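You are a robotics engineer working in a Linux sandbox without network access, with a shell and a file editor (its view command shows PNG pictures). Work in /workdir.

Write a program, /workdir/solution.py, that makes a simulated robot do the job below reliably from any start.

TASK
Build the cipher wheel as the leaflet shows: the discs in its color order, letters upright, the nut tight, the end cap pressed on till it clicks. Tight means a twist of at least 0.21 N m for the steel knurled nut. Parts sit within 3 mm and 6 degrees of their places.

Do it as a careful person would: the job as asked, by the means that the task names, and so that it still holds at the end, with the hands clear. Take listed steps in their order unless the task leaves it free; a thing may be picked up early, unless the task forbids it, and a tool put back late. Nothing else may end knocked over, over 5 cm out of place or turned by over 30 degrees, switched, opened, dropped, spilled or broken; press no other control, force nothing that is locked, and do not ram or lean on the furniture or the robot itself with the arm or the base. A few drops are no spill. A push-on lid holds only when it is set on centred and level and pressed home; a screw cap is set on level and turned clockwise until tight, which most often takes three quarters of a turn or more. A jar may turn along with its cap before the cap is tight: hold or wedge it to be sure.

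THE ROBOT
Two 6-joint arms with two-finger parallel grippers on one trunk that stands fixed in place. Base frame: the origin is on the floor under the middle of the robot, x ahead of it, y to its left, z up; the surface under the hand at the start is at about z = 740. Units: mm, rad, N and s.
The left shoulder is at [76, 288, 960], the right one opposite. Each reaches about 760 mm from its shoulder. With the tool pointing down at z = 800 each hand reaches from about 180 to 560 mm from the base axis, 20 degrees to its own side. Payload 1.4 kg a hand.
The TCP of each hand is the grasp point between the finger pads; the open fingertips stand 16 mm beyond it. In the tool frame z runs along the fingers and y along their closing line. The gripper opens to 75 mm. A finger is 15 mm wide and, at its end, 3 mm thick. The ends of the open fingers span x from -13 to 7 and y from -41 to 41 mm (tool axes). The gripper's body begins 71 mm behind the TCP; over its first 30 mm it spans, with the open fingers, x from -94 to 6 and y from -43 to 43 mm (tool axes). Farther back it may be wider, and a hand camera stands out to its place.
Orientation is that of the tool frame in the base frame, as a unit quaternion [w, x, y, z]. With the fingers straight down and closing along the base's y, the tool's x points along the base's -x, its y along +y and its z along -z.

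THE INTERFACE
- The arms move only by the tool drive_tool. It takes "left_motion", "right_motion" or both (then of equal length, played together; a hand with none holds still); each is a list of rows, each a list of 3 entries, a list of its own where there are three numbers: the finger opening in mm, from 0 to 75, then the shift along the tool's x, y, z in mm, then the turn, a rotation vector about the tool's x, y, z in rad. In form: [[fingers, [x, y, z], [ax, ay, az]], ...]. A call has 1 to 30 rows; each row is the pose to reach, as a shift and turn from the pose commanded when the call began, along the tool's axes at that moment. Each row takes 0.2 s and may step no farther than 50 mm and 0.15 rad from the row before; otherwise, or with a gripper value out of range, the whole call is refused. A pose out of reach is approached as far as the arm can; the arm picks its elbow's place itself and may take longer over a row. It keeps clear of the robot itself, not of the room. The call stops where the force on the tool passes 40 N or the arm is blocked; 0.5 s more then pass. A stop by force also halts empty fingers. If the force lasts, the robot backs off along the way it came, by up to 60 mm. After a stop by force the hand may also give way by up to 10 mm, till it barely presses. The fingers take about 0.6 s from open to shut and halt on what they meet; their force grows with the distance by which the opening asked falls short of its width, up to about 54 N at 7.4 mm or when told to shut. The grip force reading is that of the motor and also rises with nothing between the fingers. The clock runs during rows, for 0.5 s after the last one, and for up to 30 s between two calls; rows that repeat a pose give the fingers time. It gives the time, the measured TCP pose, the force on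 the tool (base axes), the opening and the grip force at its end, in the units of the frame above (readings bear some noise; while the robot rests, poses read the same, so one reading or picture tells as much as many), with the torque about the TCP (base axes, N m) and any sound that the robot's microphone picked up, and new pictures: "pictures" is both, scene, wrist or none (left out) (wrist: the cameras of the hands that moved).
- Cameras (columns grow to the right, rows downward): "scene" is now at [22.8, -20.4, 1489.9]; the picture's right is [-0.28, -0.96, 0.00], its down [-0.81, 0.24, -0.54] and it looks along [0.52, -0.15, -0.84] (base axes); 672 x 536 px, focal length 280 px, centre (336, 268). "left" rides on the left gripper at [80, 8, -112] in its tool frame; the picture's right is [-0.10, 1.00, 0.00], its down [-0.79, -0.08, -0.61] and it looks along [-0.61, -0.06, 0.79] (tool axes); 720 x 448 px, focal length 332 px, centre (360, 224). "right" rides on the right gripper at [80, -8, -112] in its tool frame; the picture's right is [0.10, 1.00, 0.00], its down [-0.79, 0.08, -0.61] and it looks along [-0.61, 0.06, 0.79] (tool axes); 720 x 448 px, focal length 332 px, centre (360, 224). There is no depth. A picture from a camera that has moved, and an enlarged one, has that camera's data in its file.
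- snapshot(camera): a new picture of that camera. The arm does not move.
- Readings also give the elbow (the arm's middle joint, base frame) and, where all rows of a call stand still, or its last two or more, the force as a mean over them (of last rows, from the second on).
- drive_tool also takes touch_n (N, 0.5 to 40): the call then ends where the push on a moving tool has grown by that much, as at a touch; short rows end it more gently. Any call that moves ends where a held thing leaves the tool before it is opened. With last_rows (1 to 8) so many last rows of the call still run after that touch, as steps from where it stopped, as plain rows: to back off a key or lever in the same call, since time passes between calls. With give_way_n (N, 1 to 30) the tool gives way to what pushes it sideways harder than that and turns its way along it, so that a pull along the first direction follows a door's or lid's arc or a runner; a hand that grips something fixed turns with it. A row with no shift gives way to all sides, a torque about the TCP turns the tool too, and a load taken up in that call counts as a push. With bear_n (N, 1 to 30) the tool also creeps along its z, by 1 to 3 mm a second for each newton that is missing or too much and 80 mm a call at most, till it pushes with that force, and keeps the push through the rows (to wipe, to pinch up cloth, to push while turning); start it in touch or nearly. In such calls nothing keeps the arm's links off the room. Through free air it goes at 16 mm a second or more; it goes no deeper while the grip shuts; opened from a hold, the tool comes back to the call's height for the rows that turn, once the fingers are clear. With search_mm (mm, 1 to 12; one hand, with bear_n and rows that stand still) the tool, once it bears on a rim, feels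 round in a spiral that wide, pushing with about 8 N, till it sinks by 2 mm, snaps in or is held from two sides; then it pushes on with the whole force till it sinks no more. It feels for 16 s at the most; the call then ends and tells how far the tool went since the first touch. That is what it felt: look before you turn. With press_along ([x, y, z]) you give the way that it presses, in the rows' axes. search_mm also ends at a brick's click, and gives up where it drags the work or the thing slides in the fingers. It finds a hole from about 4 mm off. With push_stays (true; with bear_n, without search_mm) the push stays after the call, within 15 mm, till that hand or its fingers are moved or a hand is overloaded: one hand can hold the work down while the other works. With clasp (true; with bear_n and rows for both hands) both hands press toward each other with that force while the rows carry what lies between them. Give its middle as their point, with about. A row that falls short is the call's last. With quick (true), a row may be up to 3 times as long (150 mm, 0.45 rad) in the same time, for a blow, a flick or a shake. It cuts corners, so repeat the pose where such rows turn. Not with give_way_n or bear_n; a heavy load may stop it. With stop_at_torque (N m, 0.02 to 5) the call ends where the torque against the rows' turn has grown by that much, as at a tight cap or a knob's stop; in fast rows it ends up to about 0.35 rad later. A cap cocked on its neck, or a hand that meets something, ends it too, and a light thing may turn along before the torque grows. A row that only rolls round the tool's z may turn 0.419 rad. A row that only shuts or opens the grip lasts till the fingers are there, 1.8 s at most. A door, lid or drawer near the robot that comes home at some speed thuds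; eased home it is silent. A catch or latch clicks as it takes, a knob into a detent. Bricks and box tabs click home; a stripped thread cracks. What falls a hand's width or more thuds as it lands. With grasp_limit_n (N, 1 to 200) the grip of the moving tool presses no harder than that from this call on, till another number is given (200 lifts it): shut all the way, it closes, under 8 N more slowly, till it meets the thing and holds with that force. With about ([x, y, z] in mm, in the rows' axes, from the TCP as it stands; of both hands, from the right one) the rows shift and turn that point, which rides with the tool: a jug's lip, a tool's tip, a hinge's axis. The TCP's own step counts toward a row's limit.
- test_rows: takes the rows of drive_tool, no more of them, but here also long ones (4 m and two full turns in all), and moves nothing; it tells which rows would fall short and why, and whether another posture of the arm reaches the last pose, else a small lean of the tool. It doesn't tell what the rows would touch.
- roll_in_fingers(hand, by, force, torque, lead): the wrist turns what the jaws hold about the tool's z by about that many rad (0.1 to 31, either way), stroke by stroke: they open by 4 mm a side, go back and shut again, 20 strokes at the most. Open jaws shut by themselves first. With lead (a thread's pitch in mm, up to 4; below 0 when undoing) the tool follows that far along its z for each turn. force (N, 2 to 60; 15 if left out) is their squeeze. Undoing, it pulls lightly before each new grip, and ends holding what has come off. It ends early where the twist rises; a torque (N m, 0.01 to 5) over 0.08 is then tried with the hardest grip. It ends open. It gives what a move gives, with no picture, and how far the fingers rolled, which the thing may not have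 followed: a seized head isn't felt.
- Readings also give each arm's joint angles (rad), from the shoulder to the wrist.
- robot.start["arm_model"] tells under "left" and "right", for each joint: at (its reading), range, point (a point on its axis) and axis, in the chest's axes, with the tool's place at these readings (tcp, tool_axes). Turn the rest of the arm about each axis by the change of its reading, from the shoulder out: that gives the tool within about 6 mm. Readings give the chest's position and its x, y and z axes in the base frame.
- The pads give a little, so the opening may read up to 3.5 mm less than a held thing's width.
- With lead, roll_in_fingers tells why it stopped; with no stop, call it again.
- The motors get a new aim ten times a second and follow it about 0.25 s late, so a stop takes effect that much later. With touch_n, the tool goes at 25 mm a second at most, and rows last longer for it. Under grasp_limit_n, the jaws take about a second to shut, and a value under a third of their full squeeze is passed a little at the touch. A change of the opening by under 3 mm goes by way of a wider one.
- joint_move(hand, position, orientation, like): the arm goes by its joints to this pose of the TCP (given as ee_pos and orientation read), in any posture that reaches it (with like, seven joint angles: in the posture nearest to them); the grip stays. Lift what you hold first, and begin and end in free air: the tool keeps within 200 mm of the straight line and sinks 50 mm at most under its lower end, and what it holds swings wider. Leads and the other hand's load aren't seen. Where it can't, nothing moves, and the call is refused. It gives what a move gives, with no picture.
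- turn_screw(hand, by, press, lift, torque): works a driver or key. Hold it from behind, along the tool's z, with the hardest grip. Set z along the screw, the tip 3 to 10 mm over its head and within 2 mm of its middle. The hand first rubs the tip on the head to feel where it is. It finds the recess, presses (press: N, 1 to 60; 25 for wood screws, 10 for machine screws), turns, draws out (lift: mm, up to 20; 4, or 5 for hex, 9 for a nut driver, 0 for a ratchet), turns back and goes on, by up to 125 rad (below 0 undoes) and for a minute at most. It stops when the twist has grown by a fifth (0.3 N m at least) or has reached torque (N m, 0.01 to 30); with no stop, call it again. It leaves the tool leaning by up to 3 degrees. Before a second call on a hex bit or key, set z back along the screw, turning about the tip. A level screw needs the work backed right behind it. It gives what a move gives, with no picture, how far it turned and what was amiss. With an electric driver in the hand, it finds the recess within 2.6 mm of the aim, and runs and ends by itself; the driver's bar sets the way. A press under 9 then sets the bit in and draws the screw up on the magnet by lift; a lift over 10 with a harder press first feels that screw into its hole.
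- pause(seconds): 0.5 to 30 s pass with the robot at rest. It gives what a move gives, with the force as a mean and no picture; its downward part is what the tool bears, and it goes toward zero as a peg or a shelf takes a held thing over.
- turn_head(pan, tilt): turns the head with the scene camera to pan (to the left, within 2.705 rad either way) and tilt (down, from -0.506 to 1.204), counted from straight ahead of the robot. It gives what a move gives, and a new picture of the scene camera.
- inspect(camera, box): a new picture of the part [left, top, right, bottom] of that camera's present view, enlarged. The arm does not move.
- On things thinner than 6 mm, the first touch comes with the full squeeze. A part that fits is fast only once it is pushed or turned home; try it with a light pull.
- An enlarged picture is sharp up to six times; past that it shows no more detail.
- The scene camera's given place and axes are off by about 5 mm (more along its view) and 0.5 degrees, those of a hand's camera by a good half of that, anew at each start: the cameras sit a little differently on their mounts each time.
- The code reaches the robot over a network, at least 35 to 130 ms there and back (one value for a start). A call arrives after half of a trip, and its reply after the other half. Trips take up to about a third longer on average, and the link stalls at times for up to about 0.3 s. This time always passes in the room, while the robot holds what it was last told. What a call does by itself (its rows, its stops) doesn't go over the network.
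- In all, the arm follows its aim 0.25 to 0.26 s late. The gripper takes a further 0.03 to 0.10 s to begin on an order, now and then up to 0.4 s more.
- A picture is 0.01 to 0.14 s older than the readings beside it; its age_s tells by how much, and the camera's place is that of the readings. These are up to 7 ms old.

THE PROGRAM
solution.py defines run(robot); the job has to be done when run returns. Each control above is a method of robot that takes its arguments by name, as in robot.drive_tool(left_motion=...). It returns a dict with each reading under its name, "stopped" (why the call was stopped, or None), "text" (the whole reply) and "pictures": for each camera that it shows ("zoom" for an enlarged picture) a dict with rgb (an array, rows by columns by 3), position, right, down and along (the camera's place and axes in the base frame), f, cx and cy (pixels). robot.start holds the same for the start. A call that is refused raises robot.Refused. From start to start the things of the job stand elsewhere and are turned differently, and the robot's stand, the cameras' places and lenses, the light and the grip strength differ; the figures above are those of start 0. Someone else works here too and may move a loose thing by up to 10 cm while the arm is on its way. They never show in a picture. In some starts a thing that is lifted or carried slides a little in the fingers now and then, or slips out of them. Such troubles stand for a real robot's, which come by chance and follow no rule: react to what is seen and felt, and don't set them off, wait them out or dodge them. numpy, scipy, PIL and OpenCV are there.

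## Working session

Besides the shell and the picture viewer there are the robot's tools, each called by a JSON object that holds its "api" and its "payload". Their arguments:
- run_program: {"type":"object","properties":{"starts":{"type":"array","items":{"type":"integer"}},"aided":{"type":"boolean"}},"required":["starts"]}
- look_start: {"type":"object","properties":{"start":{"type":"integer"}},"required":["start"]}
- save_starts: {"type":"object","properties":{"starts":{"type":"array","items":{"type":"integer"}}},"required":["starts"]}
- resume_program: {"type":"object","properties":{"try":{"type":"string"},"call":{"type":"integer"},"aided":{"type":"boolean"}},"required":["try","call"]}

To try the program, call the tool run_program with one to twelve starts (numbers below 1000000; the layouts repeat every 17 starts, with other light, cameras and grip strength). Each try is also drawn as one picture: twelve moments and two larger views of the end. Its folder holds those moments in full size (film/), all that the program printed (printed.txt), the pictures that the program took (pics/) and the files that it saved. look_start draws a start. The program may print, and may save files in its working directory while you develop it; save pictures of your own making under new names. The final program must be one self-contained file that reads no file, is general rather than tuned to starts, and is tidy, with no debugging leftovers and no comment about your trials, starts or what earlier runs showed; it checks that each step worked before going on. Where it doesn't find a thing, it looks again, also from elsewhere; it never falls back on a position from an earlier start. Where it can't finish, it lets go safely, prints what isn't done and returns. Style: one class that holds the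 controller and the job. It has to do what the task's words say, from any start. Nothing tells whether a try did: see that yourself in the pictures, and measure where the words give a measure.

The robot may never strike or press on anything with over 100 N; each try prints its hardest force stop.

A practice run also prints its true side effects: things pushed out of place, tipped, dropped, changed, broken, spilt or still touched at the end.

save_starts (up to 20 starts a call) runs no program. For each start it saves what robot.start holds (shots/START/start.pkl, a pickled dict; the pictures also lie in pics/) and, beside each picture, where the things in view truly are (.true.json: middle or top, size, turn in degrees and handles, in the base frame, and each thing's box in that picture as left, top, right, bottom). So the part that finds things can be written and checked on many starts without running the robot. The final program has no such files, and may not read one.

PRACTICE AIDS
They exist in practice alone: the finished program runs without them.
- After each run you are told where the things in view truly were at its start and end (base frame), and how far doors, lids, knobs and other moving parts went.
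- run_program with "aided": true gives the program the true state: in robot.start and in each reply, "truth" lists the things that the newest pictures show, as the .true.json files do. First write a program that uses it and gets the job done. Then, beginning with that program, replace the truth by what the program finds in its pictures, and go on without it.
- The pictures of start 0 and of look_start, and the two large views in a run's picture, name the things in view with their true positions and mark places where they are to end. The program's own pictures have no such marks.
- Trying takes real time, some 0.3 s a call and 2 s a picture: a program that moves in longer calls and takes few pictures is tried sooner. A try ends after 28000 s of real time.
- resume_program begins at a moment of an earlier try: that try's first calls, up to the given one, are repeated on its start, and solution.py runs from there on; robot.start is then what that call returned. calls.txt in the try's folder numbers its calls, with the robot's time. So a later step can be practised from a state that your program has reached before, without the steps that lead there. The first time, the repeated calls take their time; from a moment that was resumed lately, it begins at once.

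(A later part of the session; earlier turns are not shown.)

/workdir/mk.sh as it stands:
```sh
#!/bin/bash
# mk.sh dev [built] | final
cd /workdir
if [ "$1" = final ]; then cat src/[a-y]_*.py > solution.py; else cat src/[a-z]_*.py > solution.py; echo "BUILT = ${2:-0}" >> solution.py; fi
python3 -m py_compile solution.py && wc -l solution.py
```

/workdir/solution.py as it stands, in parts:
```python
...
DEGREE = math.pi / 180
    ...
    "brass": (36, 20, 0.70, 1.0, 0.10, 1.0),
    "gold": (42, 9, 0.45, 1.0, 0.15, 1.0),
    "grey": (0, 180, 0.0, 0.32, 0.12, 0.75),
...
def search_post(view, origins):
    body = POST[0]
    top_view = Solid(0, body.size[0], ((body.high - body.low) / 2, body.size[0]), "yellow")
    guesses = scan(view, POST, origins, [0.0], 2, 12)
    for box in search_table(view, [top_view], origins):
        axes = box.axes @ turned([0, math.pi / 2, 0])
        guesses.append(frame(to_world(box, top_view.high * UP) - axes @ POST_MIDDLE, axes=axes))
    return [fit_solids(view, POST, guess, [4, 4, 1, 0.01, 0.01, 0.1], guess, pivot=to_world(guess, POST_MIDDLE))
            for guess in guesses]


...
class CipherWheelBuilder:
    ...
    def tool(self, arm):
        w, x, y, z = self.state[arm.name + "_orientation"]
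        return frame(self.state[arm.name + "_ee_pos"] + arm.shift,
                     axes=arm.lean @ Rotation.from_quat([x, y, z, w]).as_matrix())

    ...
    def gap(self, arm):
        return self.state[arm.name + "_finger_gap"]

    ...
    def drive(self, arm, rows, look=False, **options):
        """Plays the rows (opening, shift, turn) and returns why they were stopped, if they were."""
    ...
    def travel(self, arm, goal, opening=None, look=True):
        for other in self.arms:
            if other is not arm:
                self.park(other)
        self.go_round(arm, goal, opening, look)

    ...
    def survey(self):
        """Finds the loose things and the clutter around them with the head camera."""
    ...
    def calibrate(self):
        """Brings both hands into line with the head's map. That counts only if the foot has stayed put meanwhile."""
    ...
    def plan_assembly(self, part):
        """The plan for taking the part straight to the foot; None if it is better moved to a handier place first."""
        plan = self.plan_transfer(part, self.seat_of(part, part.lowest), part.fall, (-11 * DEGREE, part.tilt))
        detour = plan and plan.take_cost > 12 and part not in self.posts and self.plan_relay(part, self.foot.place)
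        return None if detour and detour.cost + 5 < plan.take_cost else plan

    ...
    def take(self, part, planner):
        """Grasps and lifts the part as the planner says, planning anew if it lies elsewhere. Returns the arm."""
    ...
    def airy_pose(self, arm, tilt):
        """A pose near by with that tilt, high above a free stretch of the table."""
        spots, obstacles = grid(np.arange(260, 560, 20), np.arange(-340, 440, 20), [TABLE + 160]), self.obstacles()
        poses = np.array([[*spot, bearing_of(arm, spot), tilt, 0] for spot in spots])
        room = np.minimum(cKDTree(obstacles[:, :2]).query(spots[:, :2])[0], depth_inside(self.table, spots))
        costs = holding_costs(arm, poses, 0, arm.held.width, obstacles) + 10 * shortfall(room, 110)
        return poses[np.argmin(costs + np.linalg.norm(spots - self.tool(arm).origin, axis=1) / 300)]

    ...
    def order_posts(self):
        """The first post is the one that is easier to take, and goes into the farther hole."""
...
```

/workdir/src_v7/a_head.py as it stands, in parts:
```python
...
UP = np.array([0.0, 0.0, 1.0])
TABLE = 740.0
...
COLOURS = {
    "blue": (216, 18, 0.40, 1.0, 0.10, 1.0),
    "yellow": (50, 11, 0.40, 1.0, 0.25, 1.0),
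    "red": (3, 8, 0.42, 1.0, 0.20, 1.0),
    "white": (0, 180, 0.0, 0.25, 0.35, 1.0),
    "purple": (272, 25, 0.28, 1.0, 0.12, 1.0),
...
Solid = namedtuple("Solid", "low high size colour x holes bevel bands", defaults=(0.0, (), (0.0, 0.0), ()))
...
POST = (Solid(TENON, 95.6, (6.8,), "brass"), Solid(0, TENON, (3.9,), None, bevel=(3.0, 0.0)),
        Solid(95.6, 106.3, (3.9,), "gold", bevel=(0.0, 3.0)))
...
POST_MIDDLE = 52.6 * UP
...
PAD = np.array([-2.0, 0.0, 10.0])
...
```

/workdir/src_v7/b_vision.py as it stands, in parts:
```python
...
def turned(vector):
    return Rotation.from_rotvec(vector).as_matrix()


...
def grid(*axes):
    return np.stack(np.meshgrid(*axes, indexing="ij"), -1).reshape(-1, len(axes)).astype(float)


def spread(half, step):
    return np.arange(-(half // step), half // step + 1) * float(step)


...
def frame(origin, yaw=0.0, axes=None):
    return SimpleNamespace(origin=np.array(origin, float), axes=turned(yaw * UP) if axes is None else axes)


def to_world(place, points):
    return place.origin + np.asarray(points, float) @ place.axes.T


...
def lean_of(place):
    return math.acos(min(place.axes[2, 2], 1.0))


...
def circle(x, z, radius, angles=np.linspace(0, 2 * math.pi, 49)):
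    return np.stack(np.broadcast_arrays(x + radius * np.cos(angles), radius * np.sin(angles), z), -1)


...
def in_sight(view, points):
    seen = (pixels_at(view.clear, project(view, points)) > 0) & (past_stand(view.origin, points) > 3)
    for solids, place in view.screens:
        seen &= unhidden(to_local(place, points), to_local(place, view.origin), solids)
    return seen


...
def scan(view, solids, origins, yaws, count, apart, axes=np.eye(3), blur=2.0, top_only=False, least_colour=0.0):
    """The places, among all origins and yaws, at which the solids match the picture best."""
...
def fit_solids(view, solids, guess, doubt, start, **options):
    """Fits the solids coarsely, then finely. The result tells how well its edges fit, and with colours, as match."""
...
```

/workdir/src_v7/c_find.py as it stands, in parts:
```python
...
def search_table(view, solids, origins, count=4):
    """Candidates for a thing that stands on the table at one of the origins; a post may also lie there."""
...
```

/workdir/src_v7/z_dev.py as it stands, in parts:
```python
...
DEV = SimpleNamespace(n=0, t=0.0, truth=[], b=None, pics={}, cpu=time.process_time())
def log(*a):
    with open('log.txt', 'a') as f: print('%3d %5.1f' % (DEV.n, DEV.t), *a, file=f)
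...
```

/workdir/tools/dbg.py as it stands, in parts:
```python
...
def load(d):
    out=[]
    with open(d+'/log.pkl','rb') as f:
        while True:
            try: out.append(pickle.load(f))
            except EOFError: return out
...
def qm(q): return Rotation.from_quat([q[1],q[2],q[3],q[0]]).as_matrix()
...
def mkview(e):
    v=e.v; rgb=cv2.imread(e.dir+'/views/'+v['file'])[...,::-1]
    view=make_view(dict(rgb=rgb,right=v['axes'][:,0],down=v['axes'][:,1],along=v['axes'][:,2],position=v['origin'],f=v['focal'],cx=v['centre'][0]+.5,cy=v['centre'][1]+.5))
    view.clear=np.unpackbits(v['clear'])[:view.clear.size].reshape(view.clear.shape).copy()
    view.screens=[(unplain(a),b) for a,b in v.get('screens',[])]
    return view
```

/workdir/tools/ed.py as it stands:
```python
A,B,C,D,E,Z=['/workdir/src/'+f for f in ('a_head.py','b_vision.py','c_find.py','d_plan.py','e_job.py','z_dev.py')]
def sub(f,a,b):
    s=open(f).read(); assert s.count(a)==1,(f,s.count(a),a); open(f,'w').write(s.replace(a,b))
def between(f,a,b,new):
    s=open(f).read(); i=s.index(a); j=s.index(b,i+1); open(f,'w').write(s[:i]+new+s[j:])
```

```bash
cd /workdir; cat > tools/lying3.py <<'E'
exec(open('/workdir/tools/dbg.py').read())
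items=pickle.load(open('dev/lying.pkl','rb'))
import collections
COLOURS['gold']=eval(sys.argv[2]) if len(sys.argv)>2 else COLOURS['gold']
def search_post(view, origins):
    body = POST[0]
    top_view = Solid(0, body.size[0], ((body.high - body.low) / 2, body.size[0]), sys.argv[1])
    guesses = scan(view, POST, origins, [0.0], 2, 12)
    for box in search_table(view, [top_view], origins):
        axes = box.axes @ turned([0, math.pi / 2, 0])
        guesses.append(frame(to_world(box, top_view.high * UP) - axes @ POST_MIDDLE, axes=axes))
    return [fit_solids(view, POST, guess, [4, 4, 1, 0.01, 0.01, 0.1], guess, pivot=to_world(guess, POST_MIDDLE))
            for guess in guesses]
by=collections.defaultdict(list); cnt=collections.Counter()
for d,n,v,t,u in items:
    view=mkview(SimpleNamespace(v=v,dir=d)); c=np.array(t['centre'],float)
    if in_sight(view,c+circle(0,0,25)).mean()<0.9 or np.linalg.norm(view.origin-c)<170: continue
    cnt[d]+=1
    if cnt[d]>8: continue
    f=sorted(search_post(view,grid(c[0]+spread(120,3),c[1]+spread(120,3),[TABLE])),key=lambda p:-p.match)
    ok=[k for k,p in enumerate(f) if lean_of(p)>1 and np.linalg.norm((to_world(p,POST_MIDDLE)-c)[:2])<22]
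    by[d].append('%s%s'%('Z' if v['focal']>400 else '', '%d:%.2f'%(ok[0],f[ok[0]].match) if ok else '--'))
for d,a in by.items(): print(d[5:],' '.join(a))
E
python3 tools/lying3.py yellow > /tmp/a.txt & python3 tools/lying3.py gold "(41,11,0.45,1,0.15,1)" > /tmp/b.txt; wait; cat /tmp/a.txt; echo; cat /tmp/b.txt
```

```text
023_start2004 0:0.62 Z0:0.40 0:0.40 0:0.46
023_start2007 Z0:0.52 0:0.65 0:0.35
023_start2010 0:0.59 0:0.36 0:0.50 Z0:0.56 0:0.62 0:0.55
023_start2011 -- Z1:0.39 0:0.57 0:0.54
025_start3000 0:0.42
025_start3001 Z1:0.41
025_start3002 Z0:0.38
025_start3003 -- -- --
025_start3004 Z0:0.57
025_start3005 Z0:0.40 0:0.49 0:0.55 Z0:0.38 0:0.54 Z0:0.38 0:0.43 0:0.42
026_start3000 1:0.43 0:0.52 1:0.48 0:0.48 0:0.35 Z0:0.25 Z0:0.34
026_start3001 Z0:0.37 Z0:0.36 0:0.30 1:0.35 Z1:0.36 0:0.55 0:0.57 Z0:0.50
026_start3002 Z1:0.59 1:0.43 1:0.42 0:0.52
026_start3003 -- -- 0:0.40 -- -- -- 0:0.33 0:0.29
026_start3005 Z0:0.59 Z0:0.61 0:0.56 0:0.53 Z0:0.36 0:0.35 0:0.40 0:0.49

023_start2004 0:0.62 Z0:0.40 0:0.40 0:0.46
023_start2007 Z0:0.52 0:0.65 0:0.35
023_start2010 0:0.59 0:0.60 0:0.50 Z0:0.56 0:0.62 0:0.55
023_start2011 -- Z1:0.39 0:0.57 0:0.54
025_start3000 0:0.38
025_start3001 Z0:0.51
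025_start3002 Z0:0.38
025_start3003 3:0.29 1:0.42 0:0.44
025_start3004 Z0:0.57
025_start3005 Z0:0.43 0:0.50 0:0.55 Z0:0.39 0:0.54 Z0:0.38 0:0.43 0:0.42
026_start3000 1:0.43 0:0.45 1:0.49 0:0.48 0:0.35 Z0:0.34 Z0:0.35
026_start3001 Z0:0.35 Z0:0.31 0:0.30 2:0.33 Z1:0.36 0:0.55 0:0.57 Z0:0.50
026_start3002 Z1:0.58 1:0.31 1:0.42 0:0.51
026_start3003 0:0.43 0:0.40 0:0.57 0:0.44 0:0.33 0:0.30 0:0.37 1:0.29
026_start3005 Z0:0.59 Z0:0.61 0:0.56 0:0.53 Z0:0.36 0:0.35 0:0.40 0:0.49
```

```bash
cd /workdir; grep -n -E "!!|EXP|== |look_at|locate_fallen_post|plan |locate grey|hangs| - (put_down|grasp|lay_down|rehang|release)" runs/026_start3005/log.txt | cut -c1-230 | head -90
```

```text
1:  0   0.0 == survey
16:  7  12.1 == get_ready
30: 10  34.3 == survey
48: 14  43.3 == relay bridge
49: 14  43.3     plan left cost 1.9 tilt 15 take yaw -72
53: 16  59.0  - grasp left bridge
60: 20  65.8  - put_down left
64: 22  74.1  - release left
68: 24  76.5 == relay nut
69: 24  76.5     plan left cost 0.2 tilt 0 take yaw -30
72: 25  80.9  - grasp left nut
79: 29  87.6  - put_down left
81: 29  87.6 EXP drop nut 2 9
83: 30  90.4 !! put_down the nut has slipped out of the fingers
84: 30  90.4 == back_off
87: 32  92.9 == survey
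100: 37 100.1 == get_ready
108: 37 100.1 == relay nut
109: 37 100.1     plan left cost 3.4 tilt 5 take yaw -20
118: 38 113.7  - grasp left nut
125: 42 121.5  - put_down left
129: 44 126.8  - release left
133: 46 129.1     plan left cost 4.0 tilt 25 take yaw -19
136: 47 133.9  - grasp left foot
142: 51 141.9  - put_down left
146: 53 150.2  - release left
150: 55 153.0 == add first post
155: 55 153.0     plan right cost 4.8 tilt 25 take yaw 22
156: 55 153.0     plan right cost 5.4 tilt 30 take yaw 22
157: 55 153.0     plan right cost 4.8 tilt 25 take yaw 22
160: 57 165.3     locate grey m 0.52 q 0.60 d [-0.1 -1.6  0. ] yaw -0.0 lean [-0.2  0.1] 0.7s
161: 57 165.3  - grasp right first post
164: 59 168.8     locate grey m 0.50 q 0.57 d [ 0.2 -0.4  0.7] yaw -0.1 lean [-0.3  0.1] 0.4s
181: 64 182.8  - release right
187: 66 185.2 == add second post
192: 66 185.2     plan right cost 4.5 tilt 30 take yaw 21
194: 67 191.1     locate grey m 0.36 q 0.60 d [-1.5 -2.  -1.8] yaw -0.8 lean [-0.5  0.7] 0.4s
195: 67 191.1  - grasp right second post
198: 69 194.6     locate grey m 0.56 q 0.65 d [ 0.3  0.7 -0.7] yaw 0.1 lean [-0.8  0.7] 0.3s
204: 71 197.6 EXP drop second post 6 19
206: 72 204.2 !! peek the second post has slipped out of the fingers
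207: 72 204.2 == back_off
210: 74 206.7 == survey
227: 79 214.3 == add second post
231: 79 214.3  - look_at
235: 80 229.0  - look_at
241: 81 232.5     plan right cost 47.7 tilt 0 take yaw 130
303: 84 250.2     locate_fallen_post m 0.74 from [412.1  19.2 746.9] to [404.3  20.4 760.7] axis [-64.   76.8   1.8] true [([402.0, 17.0, 759.0], 90, 40.0), ([382.0, 131.0, 800.0], 0, 143.0)] 5.0s
304: 84 250.2     plan right cost 6.0 tilt 20 take yaw 130
364: 85 260.3     locate_fallen_post m 0.72 from [404.3  20.4 760.7] to [405.8  19.8 761.2] axis [-63.5  77.3   0.6] true [([402.0, 17.0, 759.0], 90, 40.0), ([382.0, 131.0, 800.0], 0, 143.0)] 5.5s
365: 85 260.3  - grasp right second post
371: 89 271.5  - rehang right
444:101 311.0     hangs at 70.50683543412343 tool tilt 23.95913032729016 [([426.0, -152.0, 885.0], 86, -71.0), ([382.0, 131.0, 800.0], 0, 143.0)]
445:101 311.0  - put_down right
449:103 319.5  - release right
452:105 322.2     locate grey m 0.01 q 0.12 d [-7.9  6.7  7.7] yaw 0.9 lean [ 0. -0.] 0.4s
454:105 322.2     locate grey m 0.02 q 0.06 d [-0.1 -0.3  8.2] yaw 0.5 lean [-0.  0.] 0.2s
455:105 322.2 !! sight the post holder is not where it was seen
456:105 322.2 == back_off
459:107 325.1 == survey
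472:112 333.2 == add second post
477:112 333.2  - look_at
481:114 348.2  - look_at
484:115 352.0  - look_at
488:117 361.9  - look_at
491:118 365.0  - look_at
495:120 374.0  - look_at
498:121 379.0  - look_at
502:123 387.0  - look_at
505:124 389.5 !! require the post holder is not to be seen
506:124 389.5 == back_off
509:126 392.1 == survey
521:130 396.6 == add second post
526:130 396.6     plan left cost 6.7 tilt 15 take yaw -11
528:131 408.6     locate grey m 0.18 q 0.34 d [-4.4 11.9  8.7] yaw -0.1 lean [-1.3  0.1] 0.6s
530:131 408.6     locate grey m 0.06 q 0.21 d [-1.8  1.1  2.7] yaw -0.0 lean [-0.  0.] 0.2s
531:131 408.6     locate grey m 0.16 q 0.27 d [ 0.6  0.3 -1.4] yaw -0.0 lean [0.  0.2] 0.3s
532:131 408.6 !! sight the post holder is not where it was seen
533:131 408.6 == back_off
536:133 412.4 == survey
548:137 416.3 == add second post
553:137 416.3  - look_at
556:138 428.9  - look_at
559:139 432.8  - look_at
565:143 445.3  - look_at
568:144 448.9  - look_at
572:146 458.0  - look_at
576:148 465.6  - look_at
581:151 476.3  - look_at
584:152 478.9 !! require the post holder is not to be seen
```

```bash
cd /workdir; sed -n 365,455p runs/026_start3005/log.txt | grep -v showing | cut -c1-200; python3 - <<'E'
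import pickle
f=open('/workdir/runs/026_start3005/log.pkl','rb')
while True:
    try: n,name,r,kw=pickle.load(f)
    except EOFError: break
    if 86<=n<=105:
        t=[(t['centre'],t['tilt'],t['yaw']) for t in r.get('truth') or [] if 'brass post' in t['name']]
        print(n,r.get('right_ee_pos'),r.get('right_finger_gap'),r.get('right_finger_force'),kw.get('grasp_limit_n'),t)
E
```

```text
 85 260.3  - grasp right second post
 86 266.7      drive r 1  [383.4  42.4 805.7] gap 29.9 F [0.5, 1.1, 0.1] M [0.03, 0.01, 0.0]  
 87 268.7      drive r 7 {'touch_n': 4} [383.5  43.4 774.3] gap 29.9 F [-0.4, 0.5, 1.3] M [0.02, 0.04, -0.05]  
 87 268.7     locate brass m 0.66 q 0.74 d [ 0.7 -0.7 -0.7] yaw 0.1 lean [-36.4  44.2] 0.2s
 88 270.1      drive r 2  [384.6  41.8 773.8] gap 12.8 F [0.7, 2.2, 1.1] M [-0.01, -0.04, 0.01]  
 89 271.5      drive r 4  [384.4  41.6 798.3] gap 12.8 F [0.6, -0.8, -1.5] M [0.04, 0.01, 0.0]  
 89 271.5  - rehang right
 90 277.4      drive r 18  [ 399.2 -121.2  903.2] gap 12.8 F [-2.2, -1.6, -1.7] M [0.02, -0.06, -0.01]  
 91 279.3      drive r 6  [ 399.3 -120.7  902.6] gap 13.3 F [1.1, 0.6, -1.2] M [0.0, -0.02, -0.05]  
 92 280.1      drive r 1  [ 399.3 -120.6  902.3] gap 12.8 F [-1.4, -1.0, -1.5] M [0.03, -0.02, 0.0]  
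 93 283.9      drive r 9  [ 454.1 -142.9  901.6] gap 12.8 F [2.4, 0.6, -1.7] M [0.0, -0.01, -0.01]  
 93 283.9     find_swung_post ends 0.18 alpha 67.2 0.7s
 93 283.9     fit_held_post  q 0.34 d [ 0.   0.7 -1.2] rot [-0.3  0.7  0.7] 0.1s
 94 288.9      drive r 10  [ 322.1 -179.2  900.8] gap 12.8 F [-2.2, -1.4, -0.8] M [0.05, -0.05, -0.01]  
 95 290.9      drive r 6  [ 321.7 -179.2  900.9] gap 13.7 F [0.7, 0.4, -0.4] M [0.04, -0.02, 0.01]  
 96 291.7      drive r 1  [ 321.7 -180.1  900.8] gap 12.6 F [0.4, 0.9, -1.1] M [0.02, -0.01, 0.01]  
 97 296.2      drive r 11  [ 454.6 -142.6  900.8] gap 12.6 F [0.2, 0.7, -1.0] M [-0.03, -0.03, -0.01]  
 97 296.2     find_swung_post ends 0.20 alpha 70.3 0.7s
 97 296.2     fit_held_post  q 0.38 d [-0.4 -0.   0.6] rot [-0.  -0.   0.1] 0.1s
 98 302.3      drive r 14  [ 302.1 -281.   899.8] gap 12.6 F [-1.2, 0.0, -0.9] M [0.01, -0.06, -0.03]  ['the right forearm leant on something, up to 9 N']
 99 304.1      drive r 6  [ 301.7 -281.2  899.5] gap 13.7 F [0.8, -0.2, -0.3] M [0.0, -0.07, 0.03]  ['the right forearm leant on something, up to 4 N']
100 305.3      drive r 1  [ 302.3 -281.7  899.8] gap 12.9 F [-1.8, -0.5, -1.0] M [-0.04, -0.03, 0.0]  
101 311.0      drive r 14  [ 453.3 -141.3  900.5] gap 12.9 F [0.0, -0.6, -1.6] M [0.0, -0.02, 0.01]  
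101 311.0     find_swung_post ends 0.21 alpha 70.2 0.7s
101 311.0     fit_held_post  q 0.39 d [-0.  -0.1 -0.3] rot [ 0.   0.3 -0. ] 0.1s
101 311.0     hangs at 70.50683543412343 tool tilt 23.95913032729016 [([426.0, -152.0, 885.0], 86, -71.0), ([382.0, 131.0, 800.0], 0, 143.0)]
101 311.0  - put_down right
101 311.0     put yaw (39, 13.5)
102 317.1      drive r 13  [540.7 -36.3 864.3] gap 12.9 F [-0.2, -0.2, -1.2] M [-0.01, 0.06, 0.02]  
103 319.5      drive r 9 {'touch_n': 4} [541.6 -35.9 823.7] gap 12.9 F [-0.5, 0.1, -0.2] M [0.05, -0.01, 0.01]  
103 319.5  - release right
104 320.8      drive r 1  [544.2 -34.9 827.9] gap 19.6 F [0.5, -0.6, 0.2] M [-0.01, 0.05, 0.03]  
105 322.2      drive r 4  [544.3 -34.8 871.1] gap 19.6 F [0.5, -1.2, -0.5] M [0.02, -0.02, 0.03]  
105 322.2     locate grey m 0.01 q 0.12 d [-7.9  6.7  7.7] yaw 0.9 lean [ 0. -0.] 0.4s
105 322.2     search_table grey -0.00@679,82 0.2s
105 322.2     locate grey m 0.02 q 0.06 d [-0.1 -0.3  8.2] yaw 0.5 lean [-0.  0.] 0.2s
105 322.2 !! sight the post holder is not where it was seen
86 [383.4, 42.4, 805.7] 29.9 0.0 None [([402.0, 17.0, 759.0], 90, 40.0), ([382.0, 131.0, 800.0], 0, 143.0)]
87 [383.5, 43.4, 774.3] 29.9 0.1 None [([402.0, 17.0, 759.0], 90, 40.0), ([382.0, 131.0, 800.0], 0, 143.0)]
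88 [384.6, 41.8, 773.8] 12.8 58.9 200 [([402.0, 17.0, 759.0], 90, 40.0), ([382.0, 131.0, 800.0], 0, 143.0)]
89 [384.4, 41.6, 798.3] 12.8 59.9 None [([402.0, 16.0, 783.0], 90, 40.0), ([382.0, 131.0, 800.0], 0, 143.0)]
90 [399.2, -121.2, 903.2] 12.8 58.7 None [([373.0, -136.0, 905.0], 118, -45.0), ([382.0, 131.0, 800.0], 0, 143.0)]
91 [399.3, -120.7, 902.6] 13.3 6.3 1 [([372.0, -135.0, 904.0], 118, -45.0), ([382.0, 131.0, 800.0], 0, 143.0)]
92 [399.3, -120.6, 902.3] 12.8 58.6 200 [([372.0, -134.0, 904.0], 118, -45.0), ([382.0, 131.0, 800.0], 0, 143.0)]
93 [454.1, -142.9, 901.6] 12.8 59.0 None [([427.0, -153.0, 886.0], 85, -71.0), ([382.0, 131.0, 800.0], 0, 143.0)]
94 [322.1, -179.2, 900.8] 12.8 58.7 None [([296.0, -191.0, 907.0], 128, -43.0), ([382.0, 131.0, 800.0], 0, 143.0)]
95 [321.7, -179.2, 900.9] 13.7 6.0 1 [([295.0, -192.0, 907.0], 128, -43.0), ([382.0, 131.0, 800.0], 0, 143.0)]
96 [321.7, -180.1, 900.8] 12.6 59.4 200 [([295.0, -192.0, 907.0], 128, -43.0), ([382.0, 131.0, 800.0], 0, 143.0)]
97 [454.6, -142.6, 900.8] 12.6 59.0 None [([427.0, -152.0, 885.0], 86, -71.0), ([382.0, 131.0, 800.0], 0, 143.0)]
98 [302.1, -281.0, 899.8] 12.6 58.9 None [([275.0, -283.0, 911.0], 137, -59.0), ([382.0, 131.0, 800.0], 0, 143.0)]
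99 [301.7, -281.2, 899.5] 13.7 6.0 1 [([275.0, -283.0, 911.0], 138, -59.0), ([382.0, 131.0, 800.0], 0, 143.0)]
100 [302.3, -281.7, 899.8] 12.9 59.1 200 [([275.0, -283.0, 911.0], 138, -59.0), ([382.0, 131.0, 800.0], 0, 143.0)]
101 [453.3, -141.3, 900.5] 12.9 58.9 None [([426.0, -152.0, 885.0], 86, -71.0), ([382.0, 131.0, 800.0], 0, 143.0)]
102 [540.7, -36.3, 864.3] 12.9 59.0 None [([533.0, -44.0, 832.0], 40, -77.0), ([382.0, 131.0, 800.0], 0, 143.0)]
103 [541.6, -35.9, 823.7] 12.9 59.2 None [([534.0, -43.0, 791.0], 40, -77.0), ([382.0, 131.0, 800.0], 0, 143.0)]
104 [544.2, -34.9, 827.9] 19.6 0.1 None [([504.0, -22.0, 756.0], 77, -118.0), ([382.0, 131.0, 800.0], 0, 143.0)]
105 [544.3, -34.8, 871.1] 19.6 0.0 None [([504.0, -22.0, 756.0], 77, -118.0), ([382.0, 131.0, 800.0], 0, 143.0)]
```

```bash
cd /workdir; cat > tools/swing.py <<'E'
exec(open('/workdir/tools/dbg.py').read())
for d in sorted(glob.glob('runs/02[3-9]_start*')+glob.glob('runs/03*_start*')):
    try: L=load(d)
    except Exception: continue
    for k,(n,name,r,kw) in enumerate(L):
        if name=='drive_tool' and kw.get('grasp_limit_n',200)<8:
            h='left' if 'left_motion' in kw else 'right'
            def ang(r):
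                R=qm(r[h+'_orientation']); pad=np.array(r[h+'_ee_pos'])+R@PAD
                ts=[t for t in r.get('truth') or [] if 'brass post' in t['name']]
                if not ts: return None
                t=min(ts,key=lambda t:np.linalg.norm(t['centre']-pad)); v=t['centre']-pad
                a=t['tilt']; a=min(a,180-a); 
                return '%3d (%2.0f mm)'%(a if v[2]<0 else 180-a,np.linalg.norm(v))
            print(d[5:],n,'lim',kw['grasp_limit_n'],'rows',len(kw[h+'_motion']),'F',r[h+'_finger_force'],'gap',r[h+'_finger_gap'],'before',ang(L[k-1][2]),'after',ang(L[k+1][2]),'full F',L[k+1][2][h+'_finger_force'])
E
python3 tools/swing.py
```

```text
023_start2004 28 lim 6 rows 6 F 5.4 gap 13.6 before  53 (51 mm) after  35 (55 mm) full F 6.1
023_start2004 29 lim 4 rows 6 F 6.1 gap 13.6 before  40 (54 mm) after  34 (55 mm) full F 5.7
023_start2004 30 lim 3 rows 6 F 5.7 gap 13.5 before  35 (55 mm) after  33 (55 mm) full F 5.7
023_start2004 31 lim 2 rows 6 F 5.7 gap 13.5 before  34 (55 mm) after  33 (55 mm) full F 5.3
023_start2004 32 lim 1.5 rows 6 F 5.3 gap 13.5 before  33 (55 mm) after  31 (56 mm) full F 5.0
023_start2004 33 lim 1 rows 6 F 5.0 gap 13.5 before  33 (55 mm) after  31 (56 mm) full F 52.4
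023_start2007 26 lim 6 rows 6 F 6.8 gap 13.6 before  35 (50 mm) after  34 (50 mm) full F 5.9
023_start2007 27 lim 4 rows 6 F 5.9 gap 13.6 before  34 (50 mm) after  34 (50 mm) full F 6.4
023_start2007 28 lim 3 rows 6 F 6.4 gap 13.6 before  34 (50 mm) after  34 (50 mm) full F 6.0
023_start2007 29 lim 2 rows 6 F 6.0 gap 13.6 before  34 (50 mm) after  32 (50 mm) full F 5.5
023_start2007 30 lim 1.5 rows 6 F 5.5 gap 13.8 before  34 (50 mm) after  31 (50 mm) full F 5.6
023_start2007 31 lim 1 rows 6 F 5.6 gap 13.8 before  32 (50 mm) after  31 (50 mm) full F 57.3
023_start2010 25 lim 6 rows 6 F 6.5 gap 13.9 before  25 (38 mm) after  25 (38 mm) full F 6.9
023_start2010 26 lim 4 rows 6 F 6.9 gap 13.9 before  25 (38 mm) after  25 (38 mm) full F 6.8
023_start2010 27 lim 3 rows 6 F 6.8 gap 13.9 before  25 (38 mm) after  25 (38 mm) full F 7.2
023_start2010 28 lim 2 rows 6 F 7.2 gap 13.9 before  25 (38 mm) after  24 (38 mm) full F 5.8
023_start2010 29 lim 1.5 rows 6 F 5.8 gap 13.9 before  25 (38 mm) after  23 (37 mm) full F 5.9
023_start2010 30 lim 1 rows 6 F 5.9 gap 13.9 before  24 (38 mm) after  23 (37 mm) full F 59.6
023_start2011 25 lim 6 rows 6 F 6.3 gap 13.4 before  50 (28 mm) after  49 (28 mm) full F 6.4
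023_start2011 26 lim 4 rows 6 F 6.4 gap 13.4 before  49 (28 mm) after  49 (28 mm) full F 6.7
023_start2011 27 lim 3 rows 6 F 6.7 gap 13.4 before  49 (28 mm) after  49 (28 mm) full F 6.8
023_start2011 28 lim 2 rows 6 F 6.8 gap 13.4 before  49 (28 mm) after  47 (28 mm) full F 5.8
023_start2011 29 lim 1.5 rows 6 F 5.8 gap 13.7 before  49 (28 mm) after  45 (28 mm) full F 5.8
023_start2011 30 lim 1 rows 6 F 5.8 gap 13.7 before  47 (28 mm) after  44 (28 mm) full F 59.4
026_start3000 68 lim 1 rows 6 F 4.6 gap 13.7 before  82 (34 mm) after   4 (47 mm) full F 49.7
026_start3000 72 lim 1 rows 6 F 0.1 gap 0.1 before  61 (53 mm) after  84 (149 mm) full F 0.0
026_start3000 98 lim 1 rows 6 F 4.7 gap 13.5 before 122 (44 mm) after   5 (39 mm) full F 49.9
026_start3001 51 lim 1 rows 6 F 4.9 gap 13.5 before 109 (34 mm) after  19 (44 mm) full F 49.9
026_start3001 95 lim 1 rows 6 F 4.3 gap 13.4 before 122 (37 mm) after   7 (49 mm) full F 50.6
026_start3001 99 lim 1 rows 6 F 0.1 gap 0.1 before  73 (44 mm) after  90 (145 mm) full F 0.0
026_start3001 112 lim 1 rows 6 F 3.3 gap 13.7 before 114 (35 mm) after  20 (39 mm) full F 49.8
026_start3002 83 lim 1 rows 6 F 5.3 gap 13.7 before  87 (35 mm) after  25 (40 mm) full F 55.3
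026_start3004 58 lim 1 rows 6 F 6.3 gap 13.9 before  45 (38 mm) after  45 (39 mm) full F 59.2
026_start3004 62 lim 1 rows 6 F 5.9 gap 13.6 before  54 (41 mm) after  55 (42 mm) full F 59.4
026_start3004 66 lim 1 rows 6 F 6.5 gap 14.0 before  63 (43 mm) after  62 (44 mm) full F 58.8
026_start3005 91 lim 1 rows 6 F 6.3 gap 13.3 before 118 (33 mm) after 118 (33 mm) full F 58.6
026_start3005 95 lim 1 rows 6 F 6.0 gap 13.7 before 128 (32 mm) after 128 (32 mm) full F 59.4
026_start3005 99 lim 1 rows 6 F 6.0 gap 13.7 before 137 (32 mm) after 138 (32 mm) full F 59.1
```

```bash
cd /workdir; cat > /tmp/ed1.py <<'E'
exec(open('/workdir/tools/ed.py').read())
sub(A,'"gold": (42, 9, 0.45, 1.0, 0.15, 1.0),','"gold": (41, 11, 0.45, 1.0, 0.15, 1.0),')
sub(C,'body.size[0]), "yellow")','body.size[0]), "gold")')
E
python3 /tmp/ed1.py; ./mk.sh dev; cat >> solution.py <<'E'
def HOOK(b):
    def experiment(part):
        arm = b.take(part, lambda: b.plan_assembly(part))
        b.travel(arm, b.airy_pose(arm, 60 * DEGREE))
        def rep(tag):
            pad = to_world(b.tool(arm), PAD) - arm.shift
            t = min([t for t in DEV.truth if 'brass post' in t['name']], key=lambda t: np.linalg.norm(t['centre'] - pad))
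            log('EXP', tag, 'gap', b.gap(arm), 'F', b.state[arm.name + '_finger_force'], 'tilt', t['tilt'], 'dist %.0f' % np.linalg.norm(t['centre'] - pad))
        rep('start')
        for o in (11, 12, 12.6, 13, 13.3, 13.6, 13.9, 14.2, 14.5, 14.8, 15.2):
            b.drive(arm, [(o, np.zeros(3), np.zeros(3))] * 5, True); rep(o)
            b.drive(arm, [(0, np.zeros(3), np.zeros(3))] * 2, False)
    def build():
        b.survey(); b.calibrate()
        try: experiment(b.posts[0])
        except RuntimeError as e: log('EXP', e)
    b.build = build
E
```

```text
1946 solution.py
```

{"api": "run_program", "payload": {"starts": [3000,3005], "aided": true}}

```text
start 3000: the program ran to its end; ended at 84 s after 27 calls; force stops 0; side effects: none; picture: runs/028_start3000/film.png
truly, at the start (base frame, mm): green iron foot middle [567.0, -45.0, 810.0], turned -52.0 degrees; blue cipher disc middle [373.0, -86.0, 746.0], turned 165.0 degrees; yellow cipher disc middle [587.0, 189.0, 746.0], turned 124.0 degrees; red cipher disc middle [410.0, -182.0, 746.0], turned 79.0 degrees; white cipher disc middle [412.0, -260.0, 746.0], turned -95.0 degrees; purple cipher disc middle [612.0, 75.0, 746.0], turned 151.0 degrees; orange cipher disc middle [493.0, -217.0, 746.0], turned 103.0 degrees; teal cipher disc middle [424.0, 87.0, 746.0], turned -13.0 degrees; brass post middle [606.0, -164.0, 799.0], turned 71.0 degrees; brass post middle [590.0, -209.0, 799.0], turned 71.0 degrees; maple bridge middle [453.0, -83.0, 745.0], turned -101.0 degrees; steel knurled nut middle [518.0, 60.0, 747.0], turned -94.0 degrees; white end cap middle [441.0, 145.0, 750.0], turned -76.0 degrees; red stamp handle middle [410.0, 420.0, 768.0], turned -90.0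 degrees; letter block middle [425.0, 550.0, 756.0], turned -90.0 degrees; letter frame middle [474.0, 420.0, 765.0], turned -90.0 degrees
truly, at the end (base frame, mm): green iron foot middle [567.0, -45.0, 810.0], turned -52.0 degrees; blue cipher disc middle [373.0, -86.0, 746.0], turned 165.0 degrees; yellow cipher disc middle [587.0, 189.0, 746.0], turned 124.0 degrees; red cipher disc middle [410.0, -182.0, 746.0], turned 79.0 degrees; white cipher disc middle [412.0, -260.0, 746.0], turned -95.0 degrees; purple cipher disc middle [612.0, 75.0, 746.0], turned 151.0 degrees; orange cipher disc middle [493.0, -217.0, 746.0], turned 103.0 degrees; teal cipher disc middle [424.0, 87.0, 746.0], turned -13.0 degrees; brass post middle [504.0, -126.0, 747.0], turned -76.0 degrees; brass post middle [590.0, -209.0, 799.0], turned 72.0 degrees; maple bridge middle [452.0, -81.0, 745.0], turned -102.0 degrees; steel knurled nut middle [518.0, 60.0, 747.0], turned -94.0 degrees; white end cap middle [441.0, 145.0, 750.0], turned -76.0 degrees; post holder middle [597.0, -186.0, 748.0], turned -108.0 degrees; hole punch lever middle [702.0, -350.0, 795.0], turned to -0.0 degrees (shut 0.0, open 27.0); hole punch middle [713.0, -349.0, 762.0], turned 96.0 degrees
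truly, parts that move: hole punch lever turns from 0 (shut) to 27 (open) degrees: -0 at the start, -0 to -0 on the way, -0 at the end

start 3005: the program ran to its end; ended at 55 s after 14 calls; force stops 0; side effects: none; picture: runs/028_start3005/film.png
truly, at the start (base frame, mm): green iron foot middle [567.0, 57.0, 810.0], turned 1.0 degrees; blue cipher disc middle [423.0, 12.0, 746.0], turned -15.0 degrees; yellow cipher disc middle [433.0, 87.0, 746.0], turned -10.0 degrees; red cipher disc middle [428.0, 191.0, 746.0], turned -159.0 degrees; white cipher disc middle [460.0, -72.0, 746.0], turned -157.0 degrees; purple cipher disc middle [555.0, 191.0, 746.0], turned -111.0 degrees; orange cipher disc middle [366.0, -67.0, 746.0], turned -32.0 degrees; teal cipher disc middle [399.0, 279.0, 746.0], turned -8.0 degrees; brass post middle [553.0, -29.0, 799.0], turned 72.0 degrees; brass post middle [538.0, -75.0, 799.0], turned 72.0 degrees; maple bridge middle [337.0, 39.0, 745.0], turned 108.0 degrees; steel knurled nut middle [348.0, 144.0, 747.0], turned -34.0 degrees; white end cap middle [307.0, -145.0, 750.0], turned -66.0 degrees; brass thumb nut middle [425.0, 344.0, 747.0], turned 90.0 degrees; cipher leaflet middle [426.0, -402.0, 873.0], turned -97.0 degrees; brass thumb nut middle [405.0, 398.0, 747.0], turned 90.0 degrees
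truly, at the end (base frame, mm): green iron foot middle [567.0, 57.0, 810.0], turned 1.0 degrees; blue cipher disc middle [423.0, 12.0, 746.0], turned -15.0 degrees; yellow cipher disc middle [433.0, 87.0, 746.0], turned -10.0 degrees; red cipher disc middle [428.0, 191.0, 746.0], turned -159.0 degrees; white cipher disc middle [460.0, -72.0, 746.0], turned -157.0 degrees; purple cipher disc middle [555.0, 191.0, 746.0], turned -111.0 degrees; orange cipher disc middle [366.0, -67.0, 746.0], turned -32.0 degrees; teal cipher disc middle [399.0, 279.0, 746.0], turned -8.0 degrees; brass post middle [553.0, -29.0, 799.0], turned 72.0 degrees; brass post middle [538.0, -75.0, 799.0], turned 72.0 degrees; maple bridge middle [337.0, 39.0, 745.0], turned 108.0 degrees; steel knurled nut middle [348.0, 144.0, 747.0], turned -34.0 degrees; white end cap middle [307.0, -145.0, 750.0], turned -66.0 degrees; red stamp handle middle [360.0, 520.0, 768.0], turned -90.0 degrees; cipher leaflet middle [426.0, -402.0, 873.0], turned -97.0 degrees; brass thumb nut middle [405.0, 398.0, 747.0], turned 90.0 degrees
.travel(arm, b.airy_pose(arm, 60 * DEGREE))
                  ~~~~~~~~~~~^^^^^^^^^^^^^^^^^^
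  File "solution.py", line 1437, in airy_pose
    poses = np.array([[*spot, bearing_of(arm, spot), tilt, 0] for spot in spots])
                              ~~~~~~~~~~^^^^^^^^^^^
  File "solution.py", line 708, in bearing_of
    x, y, _ = point - shoulder_of(arm)
                      ~~~~~~~~~~~^^^^^
  File "solution.py", line 700, in shoulder_of
    return np.array([60, 300 * arm.side, 960]) + arm.shift
                               ^^^^^^^^
AttributeError: 'NoneType' object has no attribute 'side'
```

```bash
cd /workdir; grep -h -E "EXP|Trace|Error" runs/028_start*/log.txt | cut -c1-150
```

```text
 19  73.5 EXP start gap 12.7 F 49.9 tilt 29 dist 49
 20  75.1 EXP 11 gap 13.2 F 21.5 tilt 29 dist 48
 22  77.9 EXP 12 gap 13.6 F 13.0 tilt 29 dist 48
 24  80.5 EXP 12.6 gap 13.2 F 50.0 tilt 29 dist 49
 26  83.0 EXP 13 gap 13.2 F 0.1 tilt 0 dist 141
 27  84.2 EXP the first post has slipped out of the fingers
 14  52.2 Traceback (most recent call last):
AttributeError: 'NoneType' object has no attribute 'side'
```

```bash
cd /workdir; ./mk.sh dev; cat >> solution.py <<'E'
def HOOK(b):
    start = int(os.getcwd().split('start')[-1])
    def experiment(part):
        arm = b.take(part, lambda: b.plan_assembly(part))
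        b.travel(arm, b.airy_pose(arm, 60 * DEGREE))
        def rep(tag):
            pad = to_world(b.tool(arm), PAD) - arm.shift
            t = min([t for t in DEV.truth if 'brass post' in t['name']], key=lambda t: np.linalg.norm(t['centre'] - pad))
            log('EXP', tag, 'gap', b.gap(arm), 'F', b.state[arm.name + '_finger_force'], 'tilt', t['tilt'], 'dist %.0f' % np.linalg.norm(t['centre'] - pad))
        rep('start')
        Z = np.zeros(3)
        if start == 3000:
            for o in (12, 12.5, 12.8, 13.0, 13.2, 13.4):
                b.drive(arm, [(o, Z, Z)] * 5, True); rep(o)
        else:
            for o in (12.4, 12.7, 13.0, 13.2, 13.4):
                b.drive(arm, [(0, Z, Z)] * 3, True, grasp_limit_n=8); rep('limit')
                b.drive(arm, [(o, Z, Z)] * 5, True); rep(o)
    def build():
        b.survey(); b.calibrate(); b.order_posts()
        try: experiment(b.posts[0])
        except RuntimeError as e: log('EXP', e)
    b.build = build
E
```

```text
1946 solution.py
```

{"api": "run_program", "payload": {"starts": [3000,3004], "aided": true}}

```text
start 3000: the program ran to its end; ended at 83 s after 25 calls; force stops 0; side effects: none; picture: runs/029_start3000/film.png
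truly, at the start (base frame, mm): green iron foot middle [567.0, -45.0, 810.0], turned -52.0 degrees; blue cipher disc middle [373.0, -86.0, 746.0], turned 165.0 degrees; yellow cipher disc middle [587.0, 189.0, 746.0], turned 124.0 degrees; red cipher disc middle [410.0, -182.0, 746.0], turned 79.0 degrees; white cipher disc middle [412.0, -260.0, 746.0], turned -95.0 degrees; purple cipher disc middle [612.0, 75.0, 746.0], turned 151.0 degrees; orange cipher disc middle [493.0, -217.0, 746.0], turned 103.0 degrees; teal cipher disc middle [424.0, 87.0, 746.0], turned -13.0 degrees; brass post middle [606.0, -164.0, 799.0], turned 71.0 degrees; brass post middle [590.0, -209.0, 799.0], turned 71.0 degrees; maple bridge middle [453.0, -83.0, 745.0], turned -101.0 degrees; steel knurled nut middle [518.0, 60.0, 747.0], turned -94.0 degrees; white end cap middle [441.0, 145.0, 750.0], turned -76.0 degrees; red stamp handle middle [410.0, 420.0, 768.0], turned -90.0 degrees; letter block middle [425.0, 550.0, 756.0], turned -90.0 degrees; letter frame middle [474.0, 420.0, 765.0], turned -90.0 degrees
truly, at the end (base frame, mm): green iron foot middle [567.0, -45.0, 810.0], turned -52.0 degrees; blue cipher disc middle [373.0, -86.0, 746.0], turned 165.0 degrees; yellow cipher disc middle [587.0, 189.0, 746.0], turned 124.0 degrees; red cipher disc middle [410.0, -182.0, 746.0], turned 79.0 degrees; white cipher disc middle [412.0, -260.0, 746.0], turned -95.0 degrees; purple cipher disc middle [612.0, 75.0, 746.0], turned 151.0 degrees; orange cipher disc middle [493.0, -217.0, 746.0], turned 103.0 degrees; teal cipher disc middle [424.0, 87.0, 746.0], turned -13.0 degrees; brass post middle [512.0, -124.0, 747.0], turned -76.0 degrees; brass post middle [589.0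, -209.0, 799.0], turned 73.0 degrees; maple bridge middle [453.0, -83.0, 745.0], turned -101.0 degrees; steel knurled nut middle [518.0, 60.0, 747.0], turned -94.0 degrees; white end cap middle [441.0, 145.0, 750.0], turned -76.0 degrees; post holder middle [596.0, -187.0, 748.0], turned -108.0 degrees; hole punch lever middle [702.0, -350.0, 795.0], turned to -0.0 degrees (shut 0.0, open 27.0); hole punch middle [713.0, -349.0, 762.0], turned 96.0 degrees
truly, parts that move: hole punch lever turns from 0 (shut) to 27 (open) degrees: -0 at the start, -0 to -0 on the way, -0 at the end

start 3004: the program ran to its end; ended at 98 s after 26 calls; force stops 0; side effects: none; picture: runs/029_start3004/film.png
truly, at the start (base frame, mm): green iron foot middle [414.0, 14.0, 810.0], turned -16.0 degrees; blue cipher disc middle [257.0, -117.0, 746.0], turned 67.0 degrees; yellow cipher disc middle [377.0, 323.0, 746.0], turned -19.0 degrees; red cipher disc middle [215.0, 298.0, 746.0], turned -163.0 degrees; white cipher disc middle [188.0, 73.0, 746.0], turned 162.0 degrees; purple cipher disc middle [408.0, 128.0, 746.0], turned -118.0 degrees; orange cipher disc middle [284.0, 131.0, 746.0], turned 18.0 degrees; teal cipher disc middle [288.0, 236.0, 746.0], turned 99.0 degrees; brass post middle [398.0, -118.0, 799.0], turned 80.0 degrees; brass post middle [390.0, -165.0, 799.0], turned 80.0 degrees; maple bridge middle [294.0, 2.0, 745.0], turned 102.0 degrees; steel knurled nut middle [217.0, 137.0, 747.0], turned 92.0 degrees; white end cap middle [224.0, 232.0, 750.0], turned -16.0 degrees; brass thumb nut middle [275.0, 344.0, 747.0], turned 90.0 degrees; letter block middle [330.0, 390.0, 756.0], turned -87.0 degrees; post holder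 middle [394.0, -141.0, 748.0], turned -100.0 degrees
truly, at the end (base frame, mm): green iron foot middle [414.0, 14.0, 810.0], turned -16.0 degrees; blue cipher disc middle [257.0, -117.0, 746.0], turned 67.0 degrees; yellow cipher disc middle [377.0, 323.0, 746.0], turned -19.0 degrees; red cipher disc middle [215.0, 298.0, 746.0], turned -163.0 degrees; white cipher disc middle [188.0, 73.0, 746.0], turned 162.0 degrees; purple cipher disc middle [408.0, 128.0, 746.0], turned -118.0 degrees; orange cipher disc middle [284.0, 131.0, 746.0], turned 18.0 degrees; teal cipher disc middle [288.0, 236.0, 746.0], turned 99.0 degrees; brass post middle [540.0, 211.0, 747.0], turned 135.0 degrees; brass post middle [390.0, -165.0, 799.0], turned 80.0 degrees; maple bridge middle [294.0, 2.0, 745.0], turned 102.0 degrees; steel knurled nut middle [217.0, 137.0, 747.0], turned 92.0 degrees; white end cap middle [224.0, 232.0, 750.0], turned -16.0 degrees; red stamp handle middle [210.0, 520.0, 768.0], turned -90.0 degrees; brass thumb nut middle [255.0, 398.0, 747.0], turned 90.0 degrees; pencil middle [521.0, 411.0, 827.0], turned 91.0 degrees
truly, parts that move: crayon case lid turns from 0 (shut) to 115 (open) degrees: -0 at the start, -0 to -0 on the way, -0 at the end; hole punch lever turns from 0 (shut) to 27 (open) degrees: -0 at the start, -0 to -0 on the way, -0 at the end
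```

```bash
cd /workdir; grep -h -E "EXP|Trace|Error" runs/029_start*/log.txt | cut -c1-150
```

```text
 19  73.2 EXP start gap 12.7 F 50.2 tilt 29 dist 48
 20  74.8 EXP 12 gap 13.6 F 12.6 tilt 29 dist 48
 21  76.4 EXP 12.5 gap 13.6 F 12.2 tilt 29 dist 48
 22  78.0 EXP 12.8 gap 13.6 F 13.1 tilt 29 dist 48
 23  79.6 EXP 13.0 gap 13.7 F 6.1 tilt 29 dist 48
 24  81.2 EXP 13.2 gap 13.7 F 5.6 tilt 29 dist 48
 25  82.8 EXP 13.4 gap 13.4 F 0.1 tilt 0 dist 141
 19  87.5 EXP start gap 12.7 F 59.3 tilt 43 dist 40
 20  88.7 EXP limit gap 13.3 F 9.6 tilt 43 dist 40
 21  90.4 EXP 12.4 gap 13.3 F 9.4 tilt 43 dist 40
 22  91.6 EXP limit gap 13.3 F 9.5 tilt 43 dist 40
 23  93.2 EXP 12.7 gap 13.3 F 10.0 tilt 43 dist 40
 24  94.4 EXP limit gap 13.3 F 9.5 tilt 43 dist 40
 25  96.5 EXP 13.0 gap 17.7 F 1.6 tilt 90 dist 154
 26  98.3 EXP the first post has slipped out of the fingers
```

```bash
cd /workdir; cat > tools/slips.py <<'E'
exec(open('/workdir/tools/dbg.py').read())
import re,os
for d in sorted(glob.glob('runs/*_start*')):
    if not os.path.exists(d+'/log.txt') or re.search('start[23]0\d\d$',d): continue
    txt=open(d+'/log.txt').read()
    ev=re.findall(r'^ *(\d+) +[\d.]+ !! (\w+) the (.*) has (slipped|turned)',txt,re.M)
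    if not ev: continue
    try: L=load(d)
    except Exception: continue
    for n,where,name,what in ev:
        n=int(n); key={'nut':'knurled','first post':'brass post','second post':'brass post'}.get(name,name.replace(' disc',' cipher'))
        def tr(a,b):
            for m,_,r,kw in L:
                if a<=m<=b and r.get('truth'):
                    t=[(t['centre'],t['tilt']) for t in r['truth'] if key in t['name']]
                    if t: return t
        e=[x for x in L if x[0]==n][0]; h='left' if 'left_motion' in e[3] else 'right'
        print(d[5:],n,where,name,what,'hand',e[2][h+'_ee_pos'],'->',tr(n+2,n+14))
E
python3 tools/slips.py | cut -c1-220; grep -l SLID runs/0*/log.txt | wc -l
```

```text
018_start42 162 add bridge slipped hand [443.8, -102.9, 940.8] -> [([490.0, -147.0, 745.0], 0)]
018_start42 187 grasp nut slipped hand [513.3, 54.2, 795.6] -> [([513.0, 53.0, 747.0], 0)]
018_start43 29 put_down foot slipped hand [385.7, 47.8, 880.6] -> [([372.0, 69.0, 815.0], 5)]
018_start43 217 add bridge slipped hand [422.2, 85.6, 1063.5] -> [([500.0, 91.0, 745.0], 0)]
018_start52 75 grasp orange disc slipped hand [246.8, -18.0, 785.9] -> [([257.0, -11.0, 746.0], 0)]
021_start52 120 grasp second post slipped hand [412.5, -46.7, 873.3] -> [([429.0, -33.0, 799.0], 0), ([359.0, 146.0, 800.0], 0)]
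021_start52 175 peek nut slipped hand [321.0, 168.2, 902.8] -> [([269.0, 278.0, 747.0], 0)]
22/workdir/tools/slips.py:4: SyntaxWarning: invalid escape sequence '\d'
  if not os.path.exists(d+'/log.txt') or re.search('start[23]0\d\d$',d): continue
```

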